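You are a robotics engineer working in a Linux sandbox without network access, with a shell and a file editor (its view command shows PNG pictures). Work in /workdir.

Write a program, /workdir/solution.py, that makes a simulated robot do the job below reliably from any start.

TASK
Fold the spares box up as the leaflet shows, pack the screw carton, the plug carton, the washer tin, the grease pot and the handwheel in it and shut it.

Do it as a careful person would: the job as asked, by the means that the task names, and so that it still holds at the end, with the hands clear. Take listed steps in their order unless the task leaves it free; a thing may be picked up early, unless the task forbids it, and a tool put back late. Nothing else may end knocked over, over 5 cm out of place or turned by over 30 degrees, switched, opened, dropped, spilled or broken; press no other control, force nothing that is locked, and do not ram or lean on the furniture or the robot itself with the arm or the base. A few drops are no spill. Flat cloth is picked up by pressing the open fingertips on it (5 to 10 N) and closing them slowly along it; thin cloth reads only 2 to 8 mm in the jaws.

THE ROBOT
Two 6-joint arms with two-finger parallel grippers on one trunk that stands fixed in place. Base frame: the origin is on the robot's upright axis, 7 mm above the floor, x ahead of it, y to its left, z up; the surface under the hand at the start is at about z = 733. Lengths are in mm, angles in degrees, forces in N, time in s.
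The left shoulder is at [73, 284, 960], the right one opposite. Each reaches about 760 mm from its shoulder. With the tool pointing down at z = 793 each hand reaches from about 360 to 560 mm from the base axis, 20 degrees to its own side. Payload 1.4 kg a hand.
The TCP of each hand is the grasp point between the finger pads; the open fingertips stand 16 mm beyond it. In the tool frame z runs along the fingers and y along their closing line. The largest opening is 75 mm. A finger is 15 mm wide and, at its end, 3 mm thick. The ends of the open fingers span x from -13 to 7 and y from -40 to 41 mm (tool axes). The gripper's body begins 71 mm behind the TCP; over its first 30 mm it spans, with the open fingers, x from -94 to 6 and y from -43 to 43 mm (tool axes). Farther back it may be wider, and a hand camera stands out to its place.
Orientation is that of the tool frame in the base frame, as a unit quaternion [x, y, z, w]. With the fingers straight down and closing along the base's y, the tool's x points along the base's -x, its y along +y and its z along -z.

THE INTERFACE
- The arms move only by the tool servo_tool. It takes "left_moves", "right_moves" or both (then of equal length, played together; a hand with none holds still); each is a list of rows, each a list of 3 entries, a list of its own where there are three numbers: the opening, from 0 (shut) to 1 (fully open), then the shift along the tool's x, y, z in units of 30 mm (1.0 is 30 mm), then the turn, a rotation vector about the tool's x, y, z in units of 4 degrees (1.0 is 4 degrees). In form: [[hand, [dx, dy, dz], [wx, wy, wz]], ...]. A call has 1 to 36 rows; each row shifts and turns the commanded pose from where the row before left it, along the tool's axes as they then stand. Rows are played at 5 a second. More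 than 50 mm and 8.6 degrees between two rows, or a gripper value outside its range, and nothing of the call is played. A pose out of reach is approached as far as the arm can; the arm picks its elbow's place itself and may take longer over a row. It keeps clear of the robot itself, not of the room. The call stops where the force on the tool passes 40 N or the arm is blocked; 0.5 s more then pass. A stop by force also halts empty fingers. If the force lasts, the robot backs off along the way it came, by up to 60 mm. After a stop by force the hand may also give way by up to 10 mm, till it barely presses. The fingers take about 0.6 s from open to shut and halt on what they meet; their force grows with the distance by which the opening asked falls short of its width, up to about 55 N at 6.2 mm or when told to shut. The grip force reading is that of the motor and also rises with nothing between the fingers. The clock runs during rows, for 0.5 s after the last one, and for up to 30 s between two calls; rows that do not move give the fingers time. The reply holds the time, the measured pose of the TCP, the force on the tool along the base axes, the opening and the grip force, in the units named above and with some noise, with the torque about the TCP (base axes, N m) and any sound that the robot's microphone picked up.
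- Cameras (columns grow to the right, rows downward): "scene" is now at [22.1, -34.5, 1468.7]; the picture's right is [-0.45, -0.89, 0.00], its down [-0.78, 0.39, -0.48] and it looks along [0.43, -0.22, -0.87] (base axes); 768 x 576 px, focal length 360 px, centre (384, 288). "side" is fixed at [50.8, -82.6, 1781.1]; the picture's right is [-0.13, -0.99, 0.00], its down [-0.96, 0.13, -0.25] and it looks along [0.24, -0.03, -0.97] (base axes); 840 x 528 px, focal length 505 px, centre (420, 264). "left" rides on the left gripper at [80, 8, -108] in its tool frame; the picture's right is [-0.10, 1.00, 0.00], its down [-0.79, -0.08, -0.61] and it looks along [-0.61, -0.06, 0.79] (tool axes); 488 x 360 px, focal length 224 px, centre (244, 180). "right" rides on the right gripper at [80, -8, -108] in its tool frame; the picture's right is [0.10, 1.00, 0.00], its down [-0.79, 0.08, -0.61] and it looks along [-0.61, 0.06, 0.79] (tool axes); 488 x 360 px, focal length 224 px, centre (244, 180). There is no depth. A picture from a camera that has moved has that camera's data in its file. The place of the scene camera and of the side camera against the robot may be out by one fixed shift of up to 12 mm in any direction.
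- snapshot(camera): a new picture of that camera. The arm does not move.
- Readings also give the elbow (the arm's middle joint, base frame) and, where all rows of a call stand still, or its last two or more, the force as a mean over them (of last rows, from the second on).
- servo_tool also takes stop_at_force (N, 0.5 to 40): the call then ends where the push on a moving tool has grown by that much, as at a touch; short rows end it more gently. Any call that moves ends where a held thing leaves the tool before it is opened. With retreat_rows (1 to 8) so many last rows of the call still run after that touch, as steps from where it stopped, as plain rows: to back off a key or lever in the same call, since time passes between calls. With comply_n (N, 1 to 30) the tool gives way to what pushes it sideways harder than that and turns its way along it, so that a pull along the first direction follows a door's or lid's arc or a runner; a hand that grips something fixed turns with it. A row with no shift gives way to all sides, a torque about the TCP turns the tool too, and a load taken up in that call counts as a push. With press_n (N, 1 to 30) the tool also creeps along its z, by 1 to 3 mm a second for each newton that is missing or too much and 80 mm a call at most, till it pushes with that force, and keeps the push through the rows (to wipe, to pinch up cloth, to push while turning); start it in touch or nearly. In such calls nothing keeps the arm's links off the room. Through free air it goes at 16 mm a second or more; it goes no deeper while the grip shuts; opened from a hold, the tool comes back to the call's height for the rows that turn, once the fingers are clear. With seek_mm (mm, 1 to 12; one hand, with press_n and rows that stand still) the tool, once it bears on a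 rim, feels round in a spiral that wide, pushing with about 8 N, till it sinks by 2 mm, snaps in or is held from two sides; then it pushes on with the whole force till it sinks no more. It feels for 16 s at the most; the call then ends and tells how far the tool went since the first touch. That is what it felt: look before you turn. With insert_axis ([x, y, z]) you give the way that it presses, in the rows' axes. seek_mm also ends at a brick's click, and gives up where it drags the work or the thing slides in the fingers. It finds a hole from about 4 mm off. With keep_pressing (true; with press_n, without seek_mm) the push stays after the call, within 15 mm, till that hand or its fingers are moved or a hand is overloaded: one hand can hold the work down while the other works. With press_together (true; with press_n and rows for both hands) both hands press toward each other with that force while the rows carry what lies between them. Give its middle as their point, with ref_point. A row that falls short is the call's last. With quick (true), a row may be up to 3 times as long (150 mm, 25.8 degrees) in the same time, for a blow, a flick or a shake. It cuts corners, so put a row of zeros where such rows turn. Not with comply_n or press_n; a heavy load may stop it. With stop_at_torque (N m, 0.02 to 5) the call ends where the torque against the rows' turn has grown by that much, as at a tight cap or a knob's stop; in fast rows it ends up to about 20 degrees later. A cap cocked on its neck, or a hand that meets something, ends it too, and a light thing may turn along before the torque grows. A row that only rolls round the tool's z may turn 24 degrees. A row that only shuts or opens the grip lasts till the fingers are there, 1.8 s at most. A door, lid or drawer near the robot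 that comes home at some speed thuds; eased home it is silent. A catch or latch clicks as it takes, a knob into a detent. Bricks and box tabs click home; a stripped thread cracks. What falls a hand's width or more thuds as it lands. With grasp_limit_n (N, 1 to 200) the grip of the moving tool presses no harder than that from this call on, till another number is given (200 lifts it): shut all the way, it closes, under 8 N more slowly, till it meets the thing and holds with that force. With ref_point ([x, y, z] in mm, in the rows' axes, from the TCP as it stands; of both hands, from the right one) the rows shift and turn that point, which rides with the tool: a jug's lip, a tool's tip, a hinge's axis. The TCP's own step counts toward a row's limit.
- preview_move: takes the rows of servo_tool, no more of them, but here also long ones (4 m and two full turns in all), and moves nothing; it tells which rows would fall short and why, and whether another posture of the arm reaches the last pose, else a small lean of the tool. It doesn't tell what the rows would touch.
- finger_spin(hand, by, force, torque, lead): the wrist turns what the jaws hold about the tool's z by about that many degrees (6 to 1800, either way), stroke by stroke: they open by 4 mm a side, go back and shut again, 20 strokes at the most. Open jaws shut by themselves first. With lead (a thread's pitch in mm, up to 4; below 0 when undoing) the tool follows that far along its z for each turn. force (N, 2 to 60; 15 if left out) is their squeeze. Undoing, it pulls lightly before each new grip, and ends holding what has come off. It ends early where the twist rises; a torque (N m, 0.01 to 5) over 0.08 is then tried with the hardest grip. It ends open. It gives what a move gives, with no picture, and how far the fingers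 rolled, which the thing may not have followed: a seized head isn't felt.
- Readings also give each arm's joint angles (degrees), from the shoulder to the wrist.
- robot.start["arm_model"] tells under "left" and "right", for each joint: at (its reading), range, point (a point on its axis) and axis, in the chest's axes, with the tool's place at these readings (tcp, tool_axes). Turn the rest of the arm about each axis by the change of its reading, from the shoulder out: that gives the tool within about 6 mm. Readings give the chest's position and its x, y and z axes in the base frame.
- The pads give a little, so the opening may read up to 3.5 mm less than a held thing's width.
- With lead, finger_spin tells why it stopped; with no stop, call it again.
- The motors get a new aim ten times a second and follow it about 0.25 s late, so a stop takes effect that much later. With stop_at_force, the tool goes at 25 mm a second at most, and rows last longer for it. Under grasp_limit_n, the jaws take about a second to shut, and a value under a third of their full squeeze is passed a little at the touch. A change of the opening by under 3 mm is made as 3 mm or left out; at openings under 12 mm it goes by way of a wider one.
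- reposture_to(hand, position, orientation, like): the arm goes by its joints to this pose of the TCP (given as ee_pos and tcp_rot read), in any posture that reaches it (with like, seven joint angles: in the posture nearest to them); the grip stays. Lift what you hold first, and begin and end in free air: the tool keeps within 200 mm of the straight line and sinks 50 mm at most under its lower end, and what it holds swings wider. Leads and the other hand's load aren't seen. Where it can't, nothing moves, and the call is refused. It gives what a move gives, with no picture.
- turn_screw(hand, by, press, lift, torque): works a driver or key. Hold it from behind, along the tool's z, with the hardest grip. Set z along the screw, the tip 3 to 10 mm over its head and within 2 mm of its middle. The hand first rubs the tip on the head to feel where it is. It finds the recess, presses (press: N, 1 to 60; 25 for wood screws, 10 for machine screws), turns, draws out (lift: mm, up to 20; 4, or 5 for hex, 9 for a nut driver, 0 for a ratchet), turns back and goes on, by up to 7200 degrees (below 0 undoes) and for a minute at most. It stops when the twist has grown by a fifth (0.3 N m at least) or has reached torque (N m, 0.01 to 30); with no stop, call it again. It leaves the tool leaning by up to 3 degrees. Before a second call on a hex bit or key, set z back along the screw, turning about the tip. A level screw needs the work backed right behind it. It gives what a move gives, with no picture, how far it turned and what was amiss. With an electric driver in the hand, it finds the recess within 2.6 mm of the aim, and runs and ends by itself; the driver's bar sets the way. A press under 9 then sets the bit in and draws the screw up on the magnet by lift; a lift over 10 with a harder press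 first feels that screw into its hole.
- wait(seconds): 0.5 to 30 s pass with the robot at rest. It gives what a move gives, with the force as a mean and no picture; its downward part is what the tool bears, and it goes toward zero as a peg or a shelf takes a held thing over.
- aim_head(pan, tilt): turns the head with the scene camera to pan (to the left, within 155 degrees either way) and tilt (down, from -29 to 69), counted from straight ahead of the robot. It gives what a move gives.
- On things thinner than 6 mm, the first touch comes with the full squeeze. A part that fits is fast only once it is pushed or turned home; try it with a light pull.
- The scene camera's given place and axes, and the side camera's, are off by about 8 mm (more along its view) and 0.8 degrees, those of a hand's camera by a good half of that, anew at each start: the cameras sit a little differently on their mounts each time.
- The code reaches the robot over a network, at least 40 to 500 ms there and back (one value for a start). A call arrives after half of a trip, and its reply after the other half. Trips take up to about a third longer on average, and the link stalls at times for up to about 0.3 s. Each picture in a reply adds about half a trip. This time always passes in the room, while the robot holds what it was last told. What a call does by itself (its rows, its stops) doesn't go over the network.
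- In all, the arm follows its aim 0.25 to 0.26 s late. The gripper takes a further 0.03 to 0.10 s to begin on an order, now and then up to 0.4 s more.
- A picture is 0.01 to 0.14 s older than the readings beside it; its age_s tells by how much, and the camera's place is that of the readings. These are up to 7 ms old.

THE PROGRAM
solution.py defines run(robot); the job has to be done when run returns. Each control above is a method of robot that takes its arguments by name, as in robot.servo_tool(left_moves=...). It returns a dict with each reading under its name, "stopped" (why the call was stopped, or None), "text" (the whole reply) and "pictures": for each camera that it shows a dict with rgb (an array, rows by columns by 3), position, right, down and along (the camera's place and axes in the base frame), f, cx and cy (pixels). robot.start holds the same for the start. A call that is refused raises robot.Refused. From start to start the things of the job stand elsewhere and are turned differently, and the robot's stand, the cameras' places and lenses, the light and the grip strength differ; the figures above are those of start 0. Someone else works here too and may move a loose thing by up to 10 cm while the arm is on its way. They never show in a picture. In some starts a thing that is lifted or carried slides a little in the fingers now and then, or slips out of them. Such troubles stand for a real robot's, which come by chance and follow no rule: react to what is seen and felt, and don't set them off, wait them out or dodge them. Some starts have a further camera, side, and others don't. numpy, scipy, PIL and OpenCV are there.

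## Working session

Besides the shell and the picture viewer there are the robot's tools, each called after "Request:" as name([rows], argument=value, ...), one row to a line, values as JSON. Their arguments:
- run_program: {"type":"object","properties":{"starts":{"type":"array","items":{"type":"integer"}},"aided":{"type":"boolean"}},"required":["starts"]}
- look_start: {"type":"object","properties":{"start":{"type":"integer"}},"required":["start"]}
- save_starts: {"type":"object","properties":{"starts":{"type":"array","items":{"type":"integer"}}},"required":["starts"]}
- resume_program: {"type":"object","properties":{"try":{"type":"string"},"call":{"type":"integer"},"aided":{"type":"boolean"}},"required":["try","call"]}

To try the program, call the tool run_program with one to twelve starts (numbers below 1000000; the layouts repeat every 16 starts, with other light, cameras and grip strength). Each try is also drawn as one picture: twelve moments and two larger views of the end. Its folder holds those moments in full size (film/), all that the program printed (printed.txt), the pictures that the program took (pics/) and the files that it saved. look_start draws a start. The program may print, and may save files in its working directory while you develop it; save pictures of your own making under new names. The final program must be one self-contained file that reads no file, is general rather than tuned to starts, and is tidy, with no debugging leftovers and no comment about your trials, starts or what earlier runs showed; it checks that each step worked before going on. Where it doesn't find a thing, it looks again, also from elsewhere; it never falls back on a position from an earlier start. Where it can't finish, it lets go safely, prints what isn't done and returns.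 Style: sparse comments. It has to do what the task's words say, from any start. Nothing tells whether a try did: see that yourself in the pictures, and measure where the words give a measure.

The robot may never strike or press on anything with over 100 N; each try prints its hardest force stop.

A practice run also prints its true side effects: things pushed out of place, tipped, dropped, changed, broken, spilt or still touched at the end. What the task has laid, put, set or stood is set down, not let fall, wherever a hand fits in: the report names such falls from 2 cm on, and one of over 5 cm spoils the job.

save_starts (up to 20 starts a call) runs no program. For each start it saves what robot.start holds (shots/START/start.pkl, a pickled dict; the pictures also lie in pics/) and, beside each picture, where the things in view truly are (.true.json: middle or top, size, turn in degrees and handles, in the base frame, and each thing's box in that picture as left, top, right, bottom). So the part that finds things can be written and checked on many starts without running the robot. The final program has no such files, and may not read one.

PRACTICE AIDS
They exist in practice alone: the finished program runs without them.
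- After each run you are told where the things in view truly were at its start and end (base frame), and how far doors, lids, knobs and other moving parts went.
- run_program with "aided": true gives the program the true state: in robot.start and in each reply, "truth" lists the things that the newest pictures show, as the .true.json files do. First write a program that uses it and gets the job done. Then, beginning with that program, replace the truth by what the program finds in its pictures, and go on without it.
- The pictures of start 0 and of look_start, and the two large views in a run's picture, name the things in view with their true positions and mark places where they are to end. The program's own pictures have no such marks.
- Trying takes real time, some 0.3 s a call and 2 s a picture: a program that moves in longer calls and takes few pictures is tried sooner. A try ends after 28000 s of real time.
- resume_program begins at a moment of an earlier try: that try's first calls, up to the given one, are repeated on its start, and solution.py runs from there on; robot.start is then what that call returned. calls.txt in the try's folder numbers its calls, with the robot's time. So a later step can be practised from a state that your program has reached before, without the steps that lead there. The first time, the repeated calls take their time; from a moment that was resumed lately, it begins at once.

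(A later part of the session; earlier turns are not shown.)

```bash
cd /workdir/src; cat c_rig.py
```

```text
# ---------------------------------------------------------------- moving the arms

LAG = np.array([0.28, 0.68, 0.5, 0.45, 0.45, 0.43])
BACKLASH = np.array([0.15, 0.03, 0.02, 0.02, 0.06, 0.05])
STIFFNESS = np.array([80, 80, 80, 10, 10, 10]) * 1e3
FLEX = np.array([0.4, 0.45, 0.05])
HOME = np.array([0.0, -8.0, 118.0, 70.0, 90.0, 0.0])
PARKS = np.array([(pan, *bent, 90.0, 0.0) for bent in (HOME[1:4], (-30, 115, 80)) for pan in (-45, -25, -65, -85, -5)])
RADII = arm_balls("left", HOME[None], 0)[1]
BULK = [22, 24, 28, 30, 31, 32, 35, 36, 37, 38]


class Step:
    """A waypoint: the tool's point `at` comes to p, turned as R, and pushes there with the force `push`."""

    def __init__(self, p, R, width, at=TIP, push=0 * Z, speed=60.0, hold=0):
        self.p, self.R, self.width, self.at, self.push, self.speed, self.hold = p, R, width, at, push, speed, hold

    def but(self, **changes):
        return Step(**{**vars(self), **changes})

    def shifted(self, shift, **changes):
        return self.but(p=self.p + shift, **changes)


class Option:
    """One way for a hand to do something, given by its key steps. It makes the first `alone` before the other hand comes."""

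    def __init__(self, hand, steps, cost=0.0, way=None, alone=0):
        self.hand, self.steps, self.cost, self.way, self.alone = hand, steps, cost, way, alone
        self.columns = [np.array([getattr(step, key) for step in steps]) for key in ("p", "R", "width", "at", "push")]
        self.merit, self.balls = -np.inf, None


class Build:
    """How an arm differs from its drawing: in its joints' zeros and play, at its shoulder and at its tool."""

    def __init__(self, hand, errors):
        zeros, play, shift, tilt, self.tool = np.split(errors, (6, 12, 15, 17))
        shoulder = np.array([60.0, 300.0 * SIDE[hand], 960.0])
        self.hand, self.offsets, self.tilt = hand, zeros + play, turned([*tilt, 0])
        self.shift = shift + shoulder - self.tilt @ shoulder

    def angles(self, q):
        return q + self.offsets + sag(self.hand, q + self.offsets)

    def pose(self, q):
        p, R = frames(self.hand, self.angles(q))[2:]
        return (p + R @ self.tool) @ self.tilt.T + self.shift, self.tilt @ R

    def joints(self, p, R):
        R = self.tilt.T @ R
        q = ik(self.hand, (p - self.shift) @ self.tilt - R @ self.tool, R)
        return q - self.offsets - sag(self.hand, q)

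    def balls(self, q, width):
        centres, radii = arm_balls(self.hand, self.angles(q), width, self.tool)
        return centres @ self.tilt.T + self.shift, radii


class Arm:
    """One arm: its readings and what it has been told."""

    def __init__(self, name, reply):
        self.name = name
        self.build, self.doubt = Build(name, np.zeros(20)), 30.0
        self.read(reply)
        self.width, self.astray = self.opening, False
        self.rebase(self.q)

    def read(self, reply):
        self.q = ik(self.name, np.array(reply[self.name + "_ee_pos"]), Rot.from_quat(reply[self.name + "_tcp_rot"]).as_matrix())
        self.opening = reply[self.name + "_opening"]
        self.force = np.array(reply.get(self.name + "_mean force", reply[self.name + "_ft_force"]))

    def rebase(self, told):
        self.aim, self.told = self.q, told
        self.push, self.lead = np.zeros(3), np.zeros(6)

    def posture(self):
        return self.q - BACKLASH * self.lead / LAG

    def pose(self, q=None, at=0 * Z):
        p, R = self.build.pose(self.posture() if q is None else q)
        return p + R @ at, R

    def reached(self, step):
        """Where a step's point truly is: under a push the hand also bends in a way that isn't read."""
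        p, R = self.pose(at=step.at)
        return p - R @ (FLEX * (step.push @ R))

    def joints(self, p, R):
        return self.build.joints(p, R)

    def postures(self, steps):
        return np.reshape([self.joints(step.p - step.R @ step.at, step.R) for step in steps], (-1, 6))

    def strain(self, q, at, push):
        """How far the soft joints must be told beyond q to push with this force."""
        points, axes, p, R = frames(self.name, q + self.build.offsets)
        levers = np.cross(axes, (p + np.einsum("...ij,...j", R, at))[..., None, :] - points)
        return np.degrees(np.einsum("...ij,...j", levers, push) / STIFFNESS)

    def rows(self, steps):
        """The joint angles to be told, the opening and the push, for each fifth of a second."""
        rows = []
        for step in steps:
            p0, R0 = self.pose(self.aim, step.at)
            turn = Rot.from_matrix(R0.T @ step.R).as_rotvec(degrees=True)
            n = 1 + int(max(np.linalg.norm(step.p - p0) * 5 / step.speed, np.linalg.norm(turn) / 5,
                            np.abs(self.postures([step]) - self.aim).max() / 5, np.linalg.norm(step.push - self.push) / 4))
            t = np.arange(1, n + 1) / n
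            R = R0 @ turned(np.outer(t, turn))
            aims = self.joints(p0 + np.outer(t, step.p - p0) - R @ step.at, R)
            rows += self.follow(aims, step.width, step.at, self.push + np.outer(t, step.push - self.push))
            rows += rows[-1:] * step.hold
        return rows

    def follow(self, aims, width, at=TIP, pushes=0 * Z):
        rows, pushes = [], np.broadcast_to(pushes, (len(aims), 3))
        for aim, push, strain in zip(aims, pushes, self.strain(aims, at, pushes)):
            self.lead = np.clip(self.lead + 2.0 * (aim - self.aim), -LAG, LAG)
            self.aim, self.push, self.width = aim, push, width
            rows.append((np.clip(aim + self.lead + strain, Q_LOW, Q_HIGH), width, push))
        return rows


class Rig:
    """Both arms and what stands round them."""

    def __init__(self, robot):
        self.robot = robot
        self.arms = {hand: Arm(hand, robot.start) for hand in HANDS}
        self.box, self.bench, self.walls, self.spares, self.packed = None, [], [], {}, []
        self.hold, self.heard, self.eyes = None, "", Eyes(self)

    def play(self, rows, **options):
        moves, tolds = {hand: [] for hand in rows}, []
        for row in zip(*rows.values()):
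            for parts in range(1, 40):
                line = np.linspace([self.arms[hand].told for hand in rows], [told for told, _, _ in row], parts + 1)
                _, _, p, R = map(np.array, zip(*map(frames, rows, line.swapaxes(0, 1))))
                shifts = np.einsum("hnji,hnj->hni", R[:, :-1], np.diff(p, axis=1)) / 30
                turns = np.array([Rot.from_matrix(each[:-1].transpose(0, 2, 1) @ each[1:]).as_rotvec(degrees=True) for each in R]) / 4
                if np.linalg.norm(shifts, axis=2).max() < 1.5 and np.linalg.norm(turns, axis=2).max() < 2.1:
                    break
            tolds += list(line[1:])
            for hand, (told, width, _), *own in zip(rows, row, shifts.tolist(), turns.tolist()):
                moves[hand] += [[min(width / OPEN, 1.0), shift, turn] for shift, turn in zip(*own)]
                self.arms[hand].told = told
        for k in range(0, len(tolds), 36):
            reply = self.robot.servo_tool(**{hand + "_moves": own[k:k + 36] for hand, own in moves.items()}, **options)
            self.heard += reply["text"]
            for arm in self.arms.values():
                arm.read(reply)
            stopped, short = reply["stopped"], re.findall(r"out of reach.*?row (\d+)", reply["text"])
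            if stopped or short:
                # The next rows count from where a stop has left the hand, or from the row that fell short.
                for arm, told in zip(map(self.arms.get, rows), tolds[k + min(map(int, short), default=0) - 1]):
                    arm.rebase(arm.q if stopped else told)
                    arm.astray = True
                if stopped and "left the tool" in stopped:
                    return self.play({hand: own[-1:] * 3 for hand, own in rows.items()}, **options)
                log([reply[key] for key in reply if "out of reach" in key])
                raise Failed(f"the arms were stopped: {stopped or 'out of reach'}")

    def move(self, hand, steps, grip=None):
        """A hand that holds the box down meanwhile leans against this one's push."""
        rows = {hand: self.arms[hand].rows(steps)}
        if self.hold and steps:
            holder, step, pushes = self.arms[self.hold.hand], self.hold.steps[-1], np.array([push for _, _, push in rows[hand]])
            pushes = step.push - pushes * (1, 1, 0) * np.interp(pushes[:, 2:], (-14, -5), (0, 0.6))
            rows[holder.name] = holder.follow(np.tile(holder.aim, (len(pushes), 1)), step.width, step.at, pushes)
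        self.play(rows, **({"grasp_limit_n": grip} if grip else {}))

    def guide(self, hand, steps, near, most=(4, 4, 14)):
        """Makes the steps one by one, pushing harder while the hand lags. Returns how far it falls short in the end."""
        more = np.zeros(3)
        for step in steps:
            for _ in range(4):
                told = step.but(push=step.push + more)
                self.move(hand, [told])
                off = step.p - self.arms[hand].reached(told)
                more = np.clip(more + off * (0.1, 0.1, 0.35), np.negative(most), most)
                if np.linalg.norm(off * np.sign(most)) < near:
                    break
            log_step(self, hand, told, off)
        return off

    def room(self, hand, aims, told, widths, touching=(), box=None):
        """The room that is left in each posture beyond what is needed, and its balls, as told and as they truly lie.

        The fingers' ends may touch the things that are named."""
        arm, box = self.arms[hand], box or self.box
        true, radii = arm.build.balls(aims, widths)
        balls = arm_balls(hand, told, widths)[0]
        room = 4 * (np.minimum(np.minimum(aims, told) - Q_LOW, Q_HIGH - np.maximum(aims, told)).min(1) - 2)
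        packed = [(box.at(*middle), box.axes @ axes, half) for middle, axes, half in self.packed]
        every = self.bench + packed + (box.blocks() if box else []) + [spare.block() for spare in self.spares.values()]
        others = (self.walls + self.bench * ("bench" not in touching) + packed + (box.blocks(touching) if box else [])
                  + [spare.block() for name, spare in self.spares.items() if name not in touching])
        for centres, part, blocks, needed, weight in (
                (balls, slice(-11), TRUNK, 6, 1), (true, slice(PADS * ("walls" in touching), None), self.walls, 12 + arm.doubt, 1),
                (true, slice(PADS, -11), every, 5 + arm.doubt, 1.5), (true, slice(PADS), others, 1 + arm.doubt, 3)):
            live = room > -25
            gaps = block_gaps(centres[live, part], radii[part], blocks)
            room[live] = np.minimum(room[live], weight * (gaps.min(1) - needed))
        return room, np.stack([balls, true], 1)

    def inland(self, points):
        """How far points lie from the bench's near edge."""
        middle, axes, half = self.bench[0]
        return (points - middle) @ axes[:, 0] + half[0]

    def apart(self, hand, balls):
        """The room to spare between postures of one arm and the other arm as it stands."""
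        other = self.arms[OTHER[hand]]
        told, true = arm_balls(other.name, other.told[None], other.width)[0], other.build.balls(other.q[None], other.width)[0]
        return arm_gaps(balls, np.stack([told, true], 1)[None])[:, 0]

    def rate(self, options, touching=(), box=None):
        """Those of the options, each of as many steps, that can be carried out: the best first.

        If the box that is given lies elsewhere than the true one, they are moved along with it."""
        rated, box = [], box or self.box
        turn = box.axes @ self.box.axes.T
        for hand, arm in self.arms.items():
            own = [option for option in options if option.hand == hand]
            if not own:
                continue
            p, R, width, at, push = map(np.array, zip(*(option.columns for option in own)))
            p, R, push = (p - self.box.centre) @ turn.T + box.centre, turn @ R, push @ turn.T
            aims = arm.joints(p - np.einsum("...ij,...j", R, at), R)
            reached = ((aims > Q_LOW) & (aims < Q_HIGH)).all((1, 2)) & (np.ptp(aims, axis=1).max(1) < 130)
            kept = np.flatnonzero(reached & ((self.inland(p) > 15) | (push[..., 2] > -4)).all(1))
            if not len(kept):
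                continue
            aims, width, at, push = aims[kept], width[kept], at[kept], push[kept]
            told = aims + arm.strain(aims, at, push)
            room, balls = self.room(hand, aims.reshape(-1, 6), told.reshape(-1, 6), width.ravel(), touching, box)
            for k, least, own_balls in zip(kept, room.reshape(width.shape).min(1), balls.reshape(width.shape + balls.shape[1:])):
                if least > -2:
                    own[k].merit, own[k].balls = merit(least) - own[k].cost, own_balls[own[k].alone:]
                    rated.append(own[k])
        return sorted(rated, key=lambda option: -option.merit)

    def pair(self, works, holds):
        """The best of the rated options for a hand that works and one that holds against it, and their merit."""
        best, top = (None, None), -np.inf
        for hand in HANDS:
            own = [option for option in holds if option.hand != hand][:600]
            if not own:
                continue
            merits, spots, balls = map(np.array, zip(*((hold.merit, hold.steps[1].p, hold.balls[1:3]) for hold in own)))
            for work in [option for option in works if option.hand == hand][:30]:
                hardest = max(work.steps, key=lambda step: np.hypot(*step.push[:2]))
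                totals = work.merit + merits - (np.cross(spots - hardest.p, hardest.push)[:, 2] / 150) ** 2
                left = np.flatnonzero(totals > top)
                bounds = totals[left] + merit(arm_gaps(work.balls, balls[left], BULK).min(0))
                for bound, k in sorted(zip(bounds, left), reverse=True):
                    if bound <= top:
                        break
                    total = totals[k] + merit(arm_gaps(work.balls, balls[k:k + 1]).min())
                    if total > top:
                        best, top = (work, own[k]), total
        return *best, top

    def route(self, hand, goal, width):
        """Joint angles along a free way to the goal, or None."""
        arm = self.arms[hand]

        def room(aims):
            left, balls = self.room(hand, aims, aims, max(width, arm.opening))
            return np.minimum(left - 8, self.apart(hand, balls))

        def line(a, b):
            far = np.linalg.norm(arm.pose(a)[0] - arm.pose(b)[0])
            return np.linspace(a, b, 2 + int(max(np.abs(b - a).max() / 3.5, far / 14)))[1:]

        ends = np.array([arm.aim, goal])
        p, R = arm.pose(ends)
        rng = np.random.default_rng(0)
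        nodes = [ends, HOME[None]] + [arm.joints(p + Z * up, R) for up in (30, 70, 130)]
        nodes += [arm.joints(p + rng.normal((0, 0, 60), 50), R) for _ in range(15)]
        nodes += [rng.dirichlet((1, 1, 0.5), 60) @ np.vstack([ends, HOME]) + rng.normal(0, 14, (60, 6))]
        nodes = np.vstack(nodes)
        free = room(nodes)
        keep = np.r_[True, True, free[2:] > 0]
        nodes, slack = nodes[keep], np.minimum(free[keep] - 2, 0)
        cost = np.linalg.norm((nodes[:, None] - nodes) * (1, 1, 1, 0.6, 0.6, 0.3), axis=2) + 8
        checked = set()
        for _ in range(250):
            before = dijkstra(cost, indices=1, return_predecessors=True)[1]
            if before[0] < 0:
                break
            way = [0]
            while way[-1] != 1:
                way.append(before[way[-1]])
            for a, b in zip(way, way[1:]):
                aims = line(nodes[a], nodes[b])
                k = np.arange(1, len(aims) + 1)
                if (a, b) not in checked and (room(aims) < np.minimum(np.minimum(slack[a] + k, slack[b] + len(k) - k), 0)).any():
                    cost[a, b] = cost[b, a] = 0
                    break
                checked.add((a, b))
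            else:
                return np.vstack([line(nodes[a], nodes[b])[::-2][::-1] for a, b in zip(way, way[1:])])
        return None

    def go(self, hand, goal, width):
        aims = self.route(hand, goal, width)
        if aims is None:
            raise Failed(f"there is no free way for the {hand} arm")
        arm = self.arms[hand]
        self.play({hand: arm.follow(aims, width)})
        if arm.astray or (np.abs(arm.q - arm.told) > 3).any():
            log('DRIFT', hand, (arm.q - arm.told).round(1))
            p, R = frames(hand, arm.told)[2:]
            with suppress(self.robot.Refused):
                arm.read(self.robot.reposture_to(hand=hand, position=list(p), orientation=list(Rot.from_matrix(R).as_quat())))
                arm.astray = False

    def travel(self, hand, step):
        self.go(hand, self.arms[hand].postures([step])[0], step.width)

    def park(self, *hands, clear_of=None):
        for hand in hands:
            room, balls = self.room(hand, PARKS, PARKS, OPEN)
            if clear_of is not None:
                room = np.minimum(room, arm_gaps(balls, clear_of[None])[:, 0] / 3)
            aim = PARKS[np.minimum(room, 20).argmax()]
            if np.abs(self.arms[hand].aim - aim).max() > 2:
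                self.go(hand, aim, self.arms[hand].width)

    def make_way(self, hand, steps):
        """Parks the other arm clear of these steps."""
        aims = self.arms[hand].postures(steps)
        self.park(OTHER[hand], clear_of=self.room(hand, aims, aims, OPEN)[1])

    def let_go(self):
        """Eases the hands off whatever they touch, the one that holds last, and takes them away."""
        hands = sorted(HANDS, key=lambda hand: bool(self.hold) and hand == self.hold.hand)
        self.hold = None
        for arm in map(self.arms.get, hands):
            with suppress(Failed):
                if self.room(arm.name, arm.q[None], arm.q[None], arm.opening)[0][0] < 10:
                    here = Step(*arm.pose(at=TIP), min(arm.opening + 20 * (arm.opening > arm.width + 0.5), OPEN), speed=40)
                    self.move(arm.name, [here.but(width=arm.width), here.but(hold=4)])
                    ways = [here.shifted(50 * unit(Z * up - here.R[:, 2])) for up in (0, 1, 4)]
                    aims = arm.postures(ways)
                    self.move(arm.name, [ways[self.room(arm.name, aims, aims, here.width)[0].argmax()]])
                self.park(arm.name)


def arm_gaps(a, b, part=slice(None)):
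    """The room between each posture a of one arm and each series of postures b of the other.

    It is the least of that as they are told, as they lie, and if the first slips to where it is told."""
    flat = b.reshape(-1, *b.shape[2:])
    gaps = [ball_gaps(a[:, i, part], flat[:, k, part], RADII[part]) - needed for i, k, needed in ((0, 0, 14), (1, 1, 12), (0, 1, 8))]
    return np.reshape(gaps, (3, len(a), *b.shape[:2])).min((0, 3))


def merit(room):
    return np.where(room > -2, -25 * np.exp(-room / 14), -np.inf)
```

```bash
cd /workdir/src; cat e_plan.py
```

```text
# ---------------------------------------------------------------- setting the box where the hands can work on it

ALL_CARD = ("bench", *PANELS)


class Hinge:
    """A crease, and steps for an open hand that reaches across it. A positive roll turns it the way the card folds.

    The way is the hand's place along the crease, which way round it is and how it leans along the crease."""

    def __init__(self, box, name, way=(0, 1, 0)):
        self.origin, self.axes = box.crease(name)
        self.along, self.flip, self.pitch = way

    def out(self, angle):
        return self.axes @ rot(Y, -angle)[:, 0]

    def point(self, angle, radius):
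        return self.origin + self.axes[:, 1] * self.along + self.out(angle) * radius - self.out(angle + 90) * CARD / 2

    def polar(self, p):
        x, _, z = (p - self.origin) @ self.axes
        radius = np.hypot(x, z)
        return wrap(np.degrees(np.arctan2(z, x) + CARD / 2 / radius) - 90) + 90, radius

    def step(self, p, roll, width, finger=1, depth=0.0, **more):
        """The pad of the outer (1) or the inner (-1) finger at p, so far from its end."""
        R = self.axes @ rot(Y, -roll) @ rot(X, self.pitch) @ leaning(90 * self.flip)
        up = R.T @ self.out(roll + 90)
        across = finger * np.sign(R[:, 1] @ self.axes[:, 0]) * width / 2
        return Step(p, R, width, TIP + (-5 * np.clip(10 * up[0], -1, 1), across, 0) + depth * up, **more)


def each_way(steps, alongs, pitches=range(-30, 31, 10)):
    """Options for both hands, from a function that gives the key steps for a way of reaching across a crease."""
    ways = {way: steps(way) for way in product(alongs, (1, -1), pitches)}
    return [Option(hand, own, abs(way[0]) / 40 + (way[2] / 11) ** 2, way) for way, own in ways.items() for hand in HANDS]


def lowest(R):
    """The point of the shut fingertips that touches a level surface first."""
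    return TIP - np.clip(10 * R[2], -1, 1) * (5, 2, 0)


def pinch(box, name, way, angle=None):
    """The fingers shut on a standing panel."""
    hinge, angle = Hinge(box, name, way), angle or box.angles[name]
    return hinge.step(hinge.point(angle, 22) + hinge.out(angle + 90) * CARD / 2, angle - 90, 0, speed=35)


def presses(box, spots, force, against=0 * Z):
    """The ways to hold the card down with shut fingers, and what they may touch."""
    options, attitudes = [], [(0, 0), *product(range(0, 360, 45), (17, 34))]
    for yaw, (toward, lean) in product(range(0, 360, 45), attitudes):
        R = leaning(yaw, toward, lean)
        for spot in spots:
            down = Step(box.at(*spot, CARD), R, 0, lowest(R), speed=30)
            steps = [down.shifted(-70 * R[:, 2]), down, down.but(push=against - force * Z), down.but(push=-force * Z)]
            options += [Option(hand, steps, lean / 8) for hand in HANDS]
    return options, ["bench"] + [name for name in PANELS if box.pose(name)[1][2, 2] > 0.98]


def clamps(box, ys, force=7):
    """The ways to hold the box by one of its standing sides."""
    def steps(name, way):
        shut = pinch(box, name, way)
        return [shut.shifted(55 * Z, width=30), shut.but(width=30, hold=3), shut, shut.but(hold=6), shut.but(push=-force * Z)]

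    return [option for name, s in zip(SIDES, (1, -1)) if box.angles[name] > 70
            for option in each_way(partial(steps, name), [s * y for y in ys], range(-30, 31, 15))], ALL_CARD


def drags(box):
    """The ways to set the open fingertips on the base."""
    options = []
    for x, y, yaw, pitch in product((-40, 20), (-40, 40), range(0, 360, 30), (-20, 0, 20)):
        down = Step(box.at(x, y, CARD), box.axes @ leaning(yaw) @ rot(Y, pitch), OPEN, TIP - 5 * np.sign(pitch) * X, speed=30)
        options += [Option(hand, [down.shifted(70 * Z), down, down, down.but(push=-9 * Z)], abs(pitch) / 5) for hand in HANDS]
    return options, ("bench", "base")


def approach(rig, hand, steps):
    if not rig.hold:
        rig.make_way(hand, steps)
    rig.travel(hand, steps[0])
    if rig.eyes.track([hand]) > 9:
        raise Failed("the box has moved")


@contextmanager
def holding(rig, hold):
    approach(rig, hold.hand, hold.steps)
    rig.move(hold.hand, [hold.steps[1], *hold.steps[3:]], 30)
    rig.hold = hold
    yield
    rig.hold = None
    rig.move(hold.hand, hold.steps[1::-1])


@contextmanager
def working(rig, ways, sweeps=()):
    """Gets one hand to hold the box and the other to where its work begins; gives that hand and its way."""
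    work, hold = arrange(rig, ways, sweeps)
    with holding(rig, hold):
        approach(rig, work.hand, work.steps)
        yield work.hand, work.way
        rig.make_way(hold.hand, hold.steps)


def between(box, goal, share):
    return box.moved(box.centre + share * (goal.centre - box.centre), box.yaw + share * (goal.yaw - box.yaw))


def haul(rig, goal):
    """The best grip for sliding the box toward a goal, and how far that gets it. Only a grip on a side can turn it."""
    box, shifted = rig.box, goal.moved(goal.centre, rig.box.yaw)
    grips = [(*clamps(box, (-50, 0, 50), 0), goal)]
    if not rig.packed and box.distance(shifted) > 12:
        grips.append((*drags(box), shifted))
    for share, (options, touching, end) in product((1, 0.75, 0.5, 0.3), grips):
        merits = dict.fromkeys(options, 0)
        for part in (0, 0.5, 1):
            merits = {option: merits[option] + option.merit for option in rig.rate(merits, touching, between(box, end, part * share))}
        if merits:
            return max(merits, key=merits.get), between(box, end, share)
    return None, box


def slide(rig, goal):
    for _ in range(5):
        box, (grip, stop) = rig.box, haul(rig, goal)
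        if not grip:
            return
        turn, held = stop.axes @ box.axes.T, grip.steps[-1]
        *off, there = (step.but(p=stop.centre + turn @ (step.p - box.centre), R=turn @ step.R) for step in (*grip.steps[:2], held))
        push = held.push + (0.5 - 0.45 * held.push[2]) * unit(there.p - held.p)
        steps = [*grip.steps, held.but(push=push), there.but(push=push, hold=1), there, *off[::-1]]
        approach(rig, grip.hand, steps)
        rig.move(grip.hand, steps[1:], 25)
        rig.box = stop
        rig.park(grip.hand)
        rig.eyes.track(shift=15, turn=8)
        log('slid', grip.hand[0], round(rig.box.distance(stop)), round(rig.box.distance(goal)))
        if rig.box.distance(goal) < 14:
            return


def clearance(box, poses, things):
    """How far the box stays from these things in each pose, given as x, y, z and yaw."""
    points = (rim(box)[0][::3] - box.centre) @ box.axes
    return block_gaps(poses[:, None, :3] + points @ rot(Z, -poses[:, 3]), 0, things).min(1)


def roomy(rig, poses, sweeps, gap):
    """The poses in which the box can go through these sets of angles."""
    for angles in sweeps:
        poses = poses[clearance(rig.box.folded(angles), poses, rig.walls + TRUNK) > gap]
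    return poses


def places(rig, sweeps):
    """The poses on the bench to which the box can be slid in a straight line, and how many spares are in the way."""
    box, here = rig.box, np.r_[rig.box.centre, rig.box.yaw]
    turns, pitch = (range(-50, 51, 10), 20) if max(map(box.angles.get, SIDES)) > 70 else ([0], 10)
    goals = np.array([(x, y, here[2], here[3] + turn) for x, y, turn in product(range(240, 600, pitch), range(-340, 220, pitch), turns)])
    goals = goals[(rig.inland(goals[:, :3]) > 80) & (rig.inland(goals[:, :3] + 110 * rot(Z, goals[:, 3])[..., 1]) > 25)]
    goals = roomy(rig, goals, [{}, *sweeps], 12)
    least, shares = min(clearance(box, here[None], rig.walls + TRUNK)[0] - 1, 10), np.linspace(0.1, 1, 10)
    for share in shares:
        goals = goals[clearance(box, here + share * (goals - here), rig.walls + TRUNK) > least]
    blocked = np.zeros(len(goals))
    for spare in rig.spares.values():
        blocked += leeway(box, here + shares[:, None, None] * (goals - here), spare.foot).min(0) < spare.radius + 8
    return goals, blocked


def leeway(box, poses, points):
    """How far points of the bench are from the box in these poses."""
    local = np.einsum("...i,...ij", points - poses[..., :3], rot(Z, poses[..., 3]))
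    return block_gaps(local, 0, box.moved(0 * Z, 0).blocks())


def best_place(rig, goals, blocked, worth):
    """Tries the goals, each time the one that may be the best for all that is known."""
    points, bounds, found = goals * (1, 1, 0, 2.5), np.zeros(len(goals)), [(-np.inf, 0)]
    fares = np.linalg.norm(points - np.r_[rig.box.centre[:2], 0, 2.5 * rig.box.yaw], axis=1) / 30 + 24 * blocked ** 0.7
    while len(found) <= min(len(goals), np.interp(max(found)[0], (-90, -45, -25), (150, 40, 10))):
        k = np.argmax(bounds - fares)
        found.append((worth(rig.box.moved(goals[k, :3], goals[k, 3])) - fares[k], k))
        bounds = np.minimum(bounds, found[-1][0] + fares[k] + 1.5 * np.linalg.norm(points - points[k], axis=1))
        bounds[k] = -np.inf
    value, k = max(found)
    return (rig.box.moved(goals[k, :3], goals[k, 3]), value) if len(goals) and value + fares[k] > -100 else (None, -np.inf)


def best_ways(rig, box, works, holds=None):
    """The best options for working and for holding, were the box to lie like this one, and their merit."""
    def rated(options, touching=ALL_CARD, angles=()):
        return rig.rate(options, touching, box.folded(dict(angles)))

    works = rated(*works)
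    if not works:
        return None, None, -150
    work, hold, value = rig.pair(works, rated(*holds)) if holds else (works[0], None, 2 * works[0].merit)
    return work, hold, max(value, works[0].merit - 100)


def arrange(rig, ways, sweeps=()):
    """Slides the box, if need be, to where one of the ways can be carried out with room to spare, and returns the best."""
    enough = -45
    for _ in range(4):
        box, options = rig.box, ways(rig.box)
        free = len(roomy(rig, np.array([[*box.centre, box.yaw]]), sweeps, 2))
        work, hold, value = best_ways(rig, box, *options) if free else (None, None, -np.inf)
        if value < enough:
            rig.eyes.count_spares()
            goal, promise = best_place(rig, *places(rig, sweeps), lambda there: best_ways(rig, there, *options)[2])
            log_place(value, goal, promise)
        if work and (value >= enough or value > promise - 5):
            log_plan(rig, work, hold, value)
            return work, hold
        if not goal:
            break
        clear_way(rig, goal)
        slide(rig, goal)
        enough = min(enough, promise - 15)
    raise Failed("the hands cannot get at the box")
```

```bash
cd /workdir/src; cat f_fold.py
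```

```text
# ---------------------------------------------------------------- folding

FINGER_END = np.array([(x, y, 0) for x in (6, -7) for y in (2.7, 0)])
FINGER_TAPER = np.array([(x, y, -1) for x in (0.01, -0.66) for y in (0.19, 0)])
FRONT_SPOTS = list(product((-55, -25, 0, 25, 55), (0, 50)))
LOCKED = {"front wall": 90, "wall top": 80, "inner wall": 100}

# The panels that are turned up from the bench: their span, the force that this takes, the angle to rest at,
# and where to work on them and to hold the card down.
UPTURNS = {
    "right side": (49, 6.5, 90, (-50, 0, 50), list(product((-60, 0), (-50, 0, 50)))),
    "left side": (49, 6.5, 90, (-50, 0, 50), list(product((60, 0), (-50, 0, 50)))),
    "right lid wing": (41.5, 7.1, 94, (47, 15, -20), list(product((-50, 0), (208, 243, 275)))),
    "left lid wing": (41.5, 7.1, 94, (-47, -15, 20), list(product((50, 0), (208, 243, 275)))),
    "lid flap": (42, 7.9, 68, (-55, -25, 0, 25, 55), list(product((-55, -25, 0, 25, 55), (245, 280)))),
}


def sprung(angle):
    """Where a crease comes to rest that has been bent this far."""
    return max(0.63 * (angle - 14), 0)


def bend(rig, hand, hinge, steps, most, inward=0.0, back=False):
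    """Takes a finger round a crease, pushing harder while it lags, and perhaps back. Returns how far the card was bent."""
    arm, more, peak, done = rig.arms[hand], np.zeros(3), 0.0, []
    for step in steps:
        axes = hinge.axes @ rot(Y, -hinge.polar(step.p)[0])
        for _ in range(5):
            done.append(step.but(push=step.push + axes @ (more - X * inward * max(more[2], 0))))
            rig.move(hand, done[-1:])
            off = (step.p - arm.reached(done[-1])) @ axes
            if abs(off[0]) > 19 or off[2] < -20:
                log('slip', round(peak), off)
                raise Failed("the finger slipped off the card")
            peak = max(peak, hinge.polar(arm.reached(done[-1]))[0])
            more = np.clip(more + (0.05, 0.1 * bool(inward), 0.25) * off, (-1.5, -3, -most), (1.5 * (not inward), 3, most))
            if off[2] < (2 if step is steps[-1] else 5):
                break
    log(f'peak{peak:.0f},{more[2]:.0f}N')
    steps = [step for step in done[::-1] if back and hinge.polar(step.p)[0] > sprung(peak)]
    rig.move(hand, [step.but(push=share * step.push, speed=60, hold=0) for step, share in zip(steps, np.linspace(0.6, 0, len(steps)))])
    return peak


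def lift_steps(hinge, span, force, end, roll=-8):
    """The outer finger slides along the bench to a panel's edge, leans on it and takes it up by friction."""
    edge = hinge.step(hinge.point(0, span), roll, 55, speed=30)
    beside = edge.shifted(9 * hinge.out(0))
    steps = [beside.shifted(60 * Z), beside, beside.but(push=-5 * Z, hold=1), edge.but(push=-2.4 * force * hinge.out(0) - 3 * Z, hold=2)]
    for angle in np.linspace(0, end, 2 + int(end / 6))[1:]:
        lean = 1 / np.tan(np.radians(max(angle - roll - 10, 22.5)))
        push = force * (min(angle / 14, 1.1) * hinge.out(angle + 90) - lean * hinge.out(angle))
        steps.append(hinge.step(hinge.point(angle, span), roll, 55, push=push, speed=5 + span / 5))
    return steps


def sweep_steps(hinge, span, force, start, end):
    """The outer finger comes down beside a raised panel and takes it on round its crease."""
    depth = min(span * np.sin(np.radians(start)), 15.0)
    edge = hinge.step(hinge.point(start, span), -8, 55, depth=depth, speed=30)
    beside = edge.shifted(9 * hinge.out(0))
    steps = [beside.shifted((depth + 25) * Z), beside, edge, edge.but(push=-force / 2 * np.cos(np.radians(start)) * hinge.out(0))]
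    for angle in np.linspace(start, end, 2 + int((end - start) / 13))[1:]:
        roll, width = np.interp(angle, (start, start + 60), (-8, 4)), np.interp(angle, (40, 90), (55, 32))
        push = hinge.out(angle + 90) - max(np.cos(np.radians(angle)), 0.2) * hinge.out(angle)
        push *= force * (angle + 16 - max(start, sprung(angle))) / 95
        if angle < 90 + roll:
            steps.append(hinge.step(hinge.point(angle, span), roll, width, depth=depth, push=push, speed=35))
        else:
            steps.append(hinge.step(hinge.point(angle, span - depth), roll, width, push=push * span / (span - depth), speed=35))
    return steps


def upturn_ways(name, box):
    span, force, goal, alongs, spots = UPTURNS[name]

    def key_steps(way):
        hinge = Hinge(box, name, way)
        *sweep, last = sweep_steps(hinge, span, force, 25, 14 + goal / 0.63)[:2:-3][::-1]
        lift = lift_steps(hinge, span, force, 25)
        return [*lift[:4], lift[-1], *sweep, last.but(push=2 * last.push)]

    return [each_way(key_steps, alongs)], presses(box, spots, 19, 1.4 * force * Hinge(box, name).out(0))


def turn_up(rig, name):
    """Lifts a panel off the bench, and bends it so far over that it springs back to its angle."""
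    span, force, goal = UPTURNS[name][:3]
    beyond = 14 + goal / 0.63
    with working(rig, partial(upturn_ways, name), [{name: 60}, {name: 90}]) as (hand, way):
        for tries in range(6):
            hinge, start = Hinge(rig.box, name, way), rig.box.angles[name]
            if start >= 12:
                steps, first = sweep_steps(hinge, span, force, start, beyond), 4
            elif tries:
                steps, first = lift_steps(hinge, span, force, 45), 6
            else:
                # A first small lift leaves the edge high enough for the fingertip to get under it.
                steps, first = lift_steps(hinge, span, force, 25), -1
            rig.move(hand, steps[:first])
            rest = max(start, sprung(bend(rig, hand, hinge, steps[first:], force * (1.2 + (start >= 12)), back=True)))
            beside = hinge.step(hinge.point(rest, span) + 12 * hinge.out(0), -8, 55)
            rig.move(hand, [beside, beside.shifted(40 * Z)])
            rig.box = rig.box.folded({name: rest})
            if rest > 12:
                rig.eyes.gauge(shapes(name))
            short = goal - rig.box.angles[name]
            if short < 2.5 or start >= 12 and beyond > 174:
                break
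            beyond = min(beyond + short * (start >= 12), 176)


def ear_steps(box, name, way, count=15, end=160):
    """The inner finger takes an ear round while the outer one stays behind the side, which it sets upright in the end."""
    side, (roll, flip, pitch) = PANELS[name][0], way
    hinge, wall, start = Hinge(box.folded({side: 88}), name), Hinge(box, side, (0, flip, pitch)), box.angles[name]
    inward, steps = -wall.out(0), []
    for angle in np.linspace(start, end, count):
        R, onward = wall.step(hinge.origin, np.interp(angle, (40, 120), (roll, 0)), 0).R, hinge.out(angle + 90)
        mirror, depth = np.array([1, np.sign(R[:, 1] @ inward), 1]), np.interp(angle, (-30, 0, 40, 110), (24, 36, 35, 20))
        corners = (FINGER_END + np.multiply.outer((0, depth / -R[2, 2]), FINGER_TAPER)).reshape(-1, 3) * mirror @ R.T * (1, 1, 0)
        ahead = corners @ onward
        jut = np.average(corners, 0, np.exp(ahead / 3))
        jut += onward * (ahead.max() - jut @ onward)
        p = hinge.point(angle, np.interp(angle, (20, 160), (49, 36))) + (22 - depth) * Z
        width = max((p - jut - hinge.origin) @ inward + np.interp(angle, (100, end), (12, 2)), 13)
        steps.append(Step(p, R, width, TIP + mirror * Y * width / 2 + jut @ R, onward * np.interp(angle, (start, 100, end), (0, 1, 0)), 40))
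    beside = steps[0].shifted(-hinge.out(start + 90) * (10 + 0.8 * max(87 - box.angles[side], 0)))
    upright = wall.step(hinge.origin - 20 * hinge.out(0) + 5 * Z, 0, 72, push=3 * inward, speed=30, hold=2)
    clear = upright.shifted(-8 * inward, push=0 * Z, hold=0)
    return [beside.shifted(55 * Z), beside, *steps, upright, clear, clear.shifted(45 * Z)]


def turn_in(rig, name):
    def ways(box):
        options = each_way(lambda way: ear_steps(box, name, way, 4), (-15, -5))
        for option in options:
            overhang = (FINGER_TAPER @ option.steps[2].R.T @ Hinge(box, name).out(180)).max()
            option.cost += 5 + option.way[0] / 3 + 20 * max(overhang, 0)
        return (options, (name, PANELS[name][0])), presses(box, list(product((-55, 55), (-165, -55, 55, 116))), 16)

    with working(rig, ways) as (hand, way):
        steps = ear_steps(rig.box, name, way)
        rig.move(hand, steps[:3], 20)
        peak = bend(rig, hand, Hinge(rig.box.folded({PANELS[name][0]: 88}), name), steps[3:-3], 4, 0.7)
        rig.move(hand, steps[-3:])
        rig.box = rig.box.folded({name: sprung(peak), PANELS[name][0]: 90})


def set_upright(rig, name, angle=90):
    """Friction in a well bent crease keeps a panel at the angle to which the fingers turn it."""
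    def steps(way):
        a, b = pinch(rig.box, name, way), pinch(rig.box, name, way, angle)
        return [a.shifted(60 * Z, width=32), a.but(width=32), a.but(hold=5), b.but(push=-2 * Z, hold=2), b.but(width=32, hold=3),
                b.shifted(-60 * b.R[:, 2], width=32)]

    work, _ = arrange(rig, lambda box: [(each_way(steps, (-50, 0, 50)), [name])])
    approach(rig, work.hand, work.steps)
    rig.move(work.hand, steps(work.way), 15)
    rig.box = rig.box.folded({name: 90})


def raise_front(rig, name):
    """Bends the front wall up by its far edge, and its upper half over the ears."""
    def strokes(way):
        hinge, top = Hinge(rig.box, "front wall", way), Hinge(rig.box.folded({"front wall": 93}), name, way)
        start = rig.box.angles["front wall"]
        steps = lift_steps(hinge, 100.5, 2.6, 60, -20) if start < 7 else sweep_steps(hinge, 100.5, 2.8, start, max(start, 60))
        steps += [hinge.step(hinge.point(angle, radius), -20, 55, push=4 * hinge.out(angle + 90), speed=35)
                  for angle, radius in ((68, 92), (76, 84), (84, 82), (92, 82), (99, 82))]
        return hinge, steps, top, [hinge.step(top.point(angle, 32), -15, 55, push=7 * top.out(angle + 90), speed=35) for angle in (20, 35, 50, 65)]

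    def key_steps(way):
        _, steps, _, over = strokes(way)
        return steps[:4] + steps[-6::5] + over[-1:]

    with working(rig, lambda box: ([each_way(key_steps, (-20, 0, 20))], presses(box, FRONT_SPOTS, 19))) as (hand, way):
        hinge, steps, top, over = strokes(way)
        if rig.box.angles["front wall"] < 7:
            first = lift_steps(hinge, 100.5, 3.2, 8, -20)
            low = first[3].shifted(5 * Z, push=-4 * hinge.out(0), speed=15, hold=0)
            rig.move(hand, [*first, low])
            steps[0] = low.shifted(9 * hinge.out(0), push=0 * Z)
        rig.move(hand, steps[:4])
        bend(rig, hand, hinge, steps[4:], 4)
        bend(rig, hand, top, over, 6)
        rig.move(hand, [steps[k].but(push=0 * Z) for k in (-1, -5)] + [steps[-6].shifted(25 * hinge.out(0), push=0 * Z)])
        rig.box = rig.box.folded({"front wall": 52, name: 29})


def roll_step(box, way, wall, top):
    """The inner finger on the inner wall; towards the end the outer one backs the front wall."""
    first = min(top * 0.9, 96)
    hinge, inner = Hinge(box, "front wall", way), Hinge(box.folded({"front wall": wall, "wall top": first}), "inner wall", way)
    if wall + top < 100:
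        p = inner.point(top - first, 44.6) - 19 * Z + 6.3 * hinge.out(0)
    else:
        p = inner.point(top - first, np.interp(top, (90, 120, 160), (27, 31, 37))) + np.interp(wall + top, (170, 190), (2.7, 0)) * hinge.out(0)
    width = min(55, (hinge.origin - p) @ hinge.out(0) + np.interp(top, (115, 135, 160), (16, 5, 8))) if top > 95 else 55
    push = np.interp(wall + top, (120, 180, 230, 250), (0, 5, 5, 3)) * -Z - 2 * hinge.out(0)
    return hinge.step(p, np.interp(top, (40, 90, 120, 160), (0, -8, -8, 14)), width, -1, push=push, speed=35)


def lock_front(rig, name):
    """Rolls the inner wall down over the ears and pinches it till its tabs click home."""
    def steps(way):
        wall, top = rig.box.angles["front wall"], rig.box.angles["wall top"] + rig.box.angles[name]
        path = [*np.linspace((wall, top), (90, top + 15), 4), *((90, angle) for angle in np.arange(160, top + 20, -13)[::-1])]
        rolling = [roll_step(rig.box, way, *angles) for angles in path]
        beside = rolling[0].shifted(-12 * rig.box.axes[:, 1], push=0 * Z)
        return [beside.shifted(40 * Z), beside, *rolling]

    def ways(box):
        options = each_way(lambda way: steps(way)[:2] + [roll_step(box, way, 90, top) for top in (90, 160)], (-20, 0, 20), range(-20, 21, 10))
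        return (options, ALL_CARD, LOCKED), presses(box, FRONT_SPOTS, 19, -5 * box.axes[:, 1])

    arrange(rig, ways)
    for side in SIDES:
        set_upright(rig, side)
    with working(rig, ways) as (hand, way):
        hinge, rolling, rig.heard = Hinge(rig.box, "front wall", way), steps(way), ""
        rig.move(hand, rolling[:2], 15)
        if abs(rig.guide(hand, rolling[2:], 6)[2]) > 14:
            raise Failed("the inner wall does not go down")
        for roll, height in ((18, 12), (24, 9), (14, 9), (20, 14)):
            shut = hinge.step(hinge.point(90, height) - 7 * hinge.out(0), roll, 0, push=-5 * Z, hold=6)
            free = shut.shifted(10 * Z, width=40, push=0 * Z, hold=4)
            for grip in (55, 25, 10, 4):
                rig.move(hand, [shut], grip)
                log(rig.arms[hand].opening)
            rig.move(hand, [free])
            if "click" in rig.heard:
                break
        rig.move(hand, [free.shifted(70 * Z, width=50, hold=0)])
        rig.box = rig.box.folded({**LOCKED, **dict.fromkeys(EARS[:2], 90)})


def shapes(name):
    """The sets of angles that a panel, and those that fold with it, may have."""
    if name in LOCKED:
        return [LOCKED] + [dict(zip(LOCKED, (wall, 0.9 * top, 0.1 * top))) for wall, top in product(range(0, 71, 5), range(0, 130, 9))]
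    if name in SIDES:
        ears = borne_by([name]) - {name}
        return [{**dict.fromkeys(ears, ear), name: angle} for angle in range(0, 104, 3) for ear in range(0, -50 if angle > 78 else -1, -8)]
    if name in ("back wall", "lid"):
        pairs = sorted(product(range(88, 0, -5), range(94, -2, -5)), key=sum, reverse=True)
        return [{"back wall": wall, "lid": lid} for wall, lid in pairs if -45 < lid - wall < 25]
    return [{name: angle} for angle in range(-56 * ("ear" in name), 112, 2)]


def fold(rig, name, least, action):
    """Works on a panel until it is seen to rest at this angle or more."""
    trouble = "it springs back"
    for _ in range(6):
        log_start(rig, name)
        try:
            action(rig, name)
        except Failed as failure:
            log('FAILED', failure)
            trouble = failure
            rig.let_go()
        rig.eyes.inspect(shapes(name))
        log_end(rig, name)
        if rig.box.angles[name] >= least:
            return
    raise Failed(f"the {name} could not be folded: {trouble}")


def fold_sides(rig):
    for name in sorted(SIDES, key=lambda name: -best_ways(rig, rig.box, *upturn_ways(name, rig.box))[2]):
        fold(rig, name, 84, turn_up)
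```

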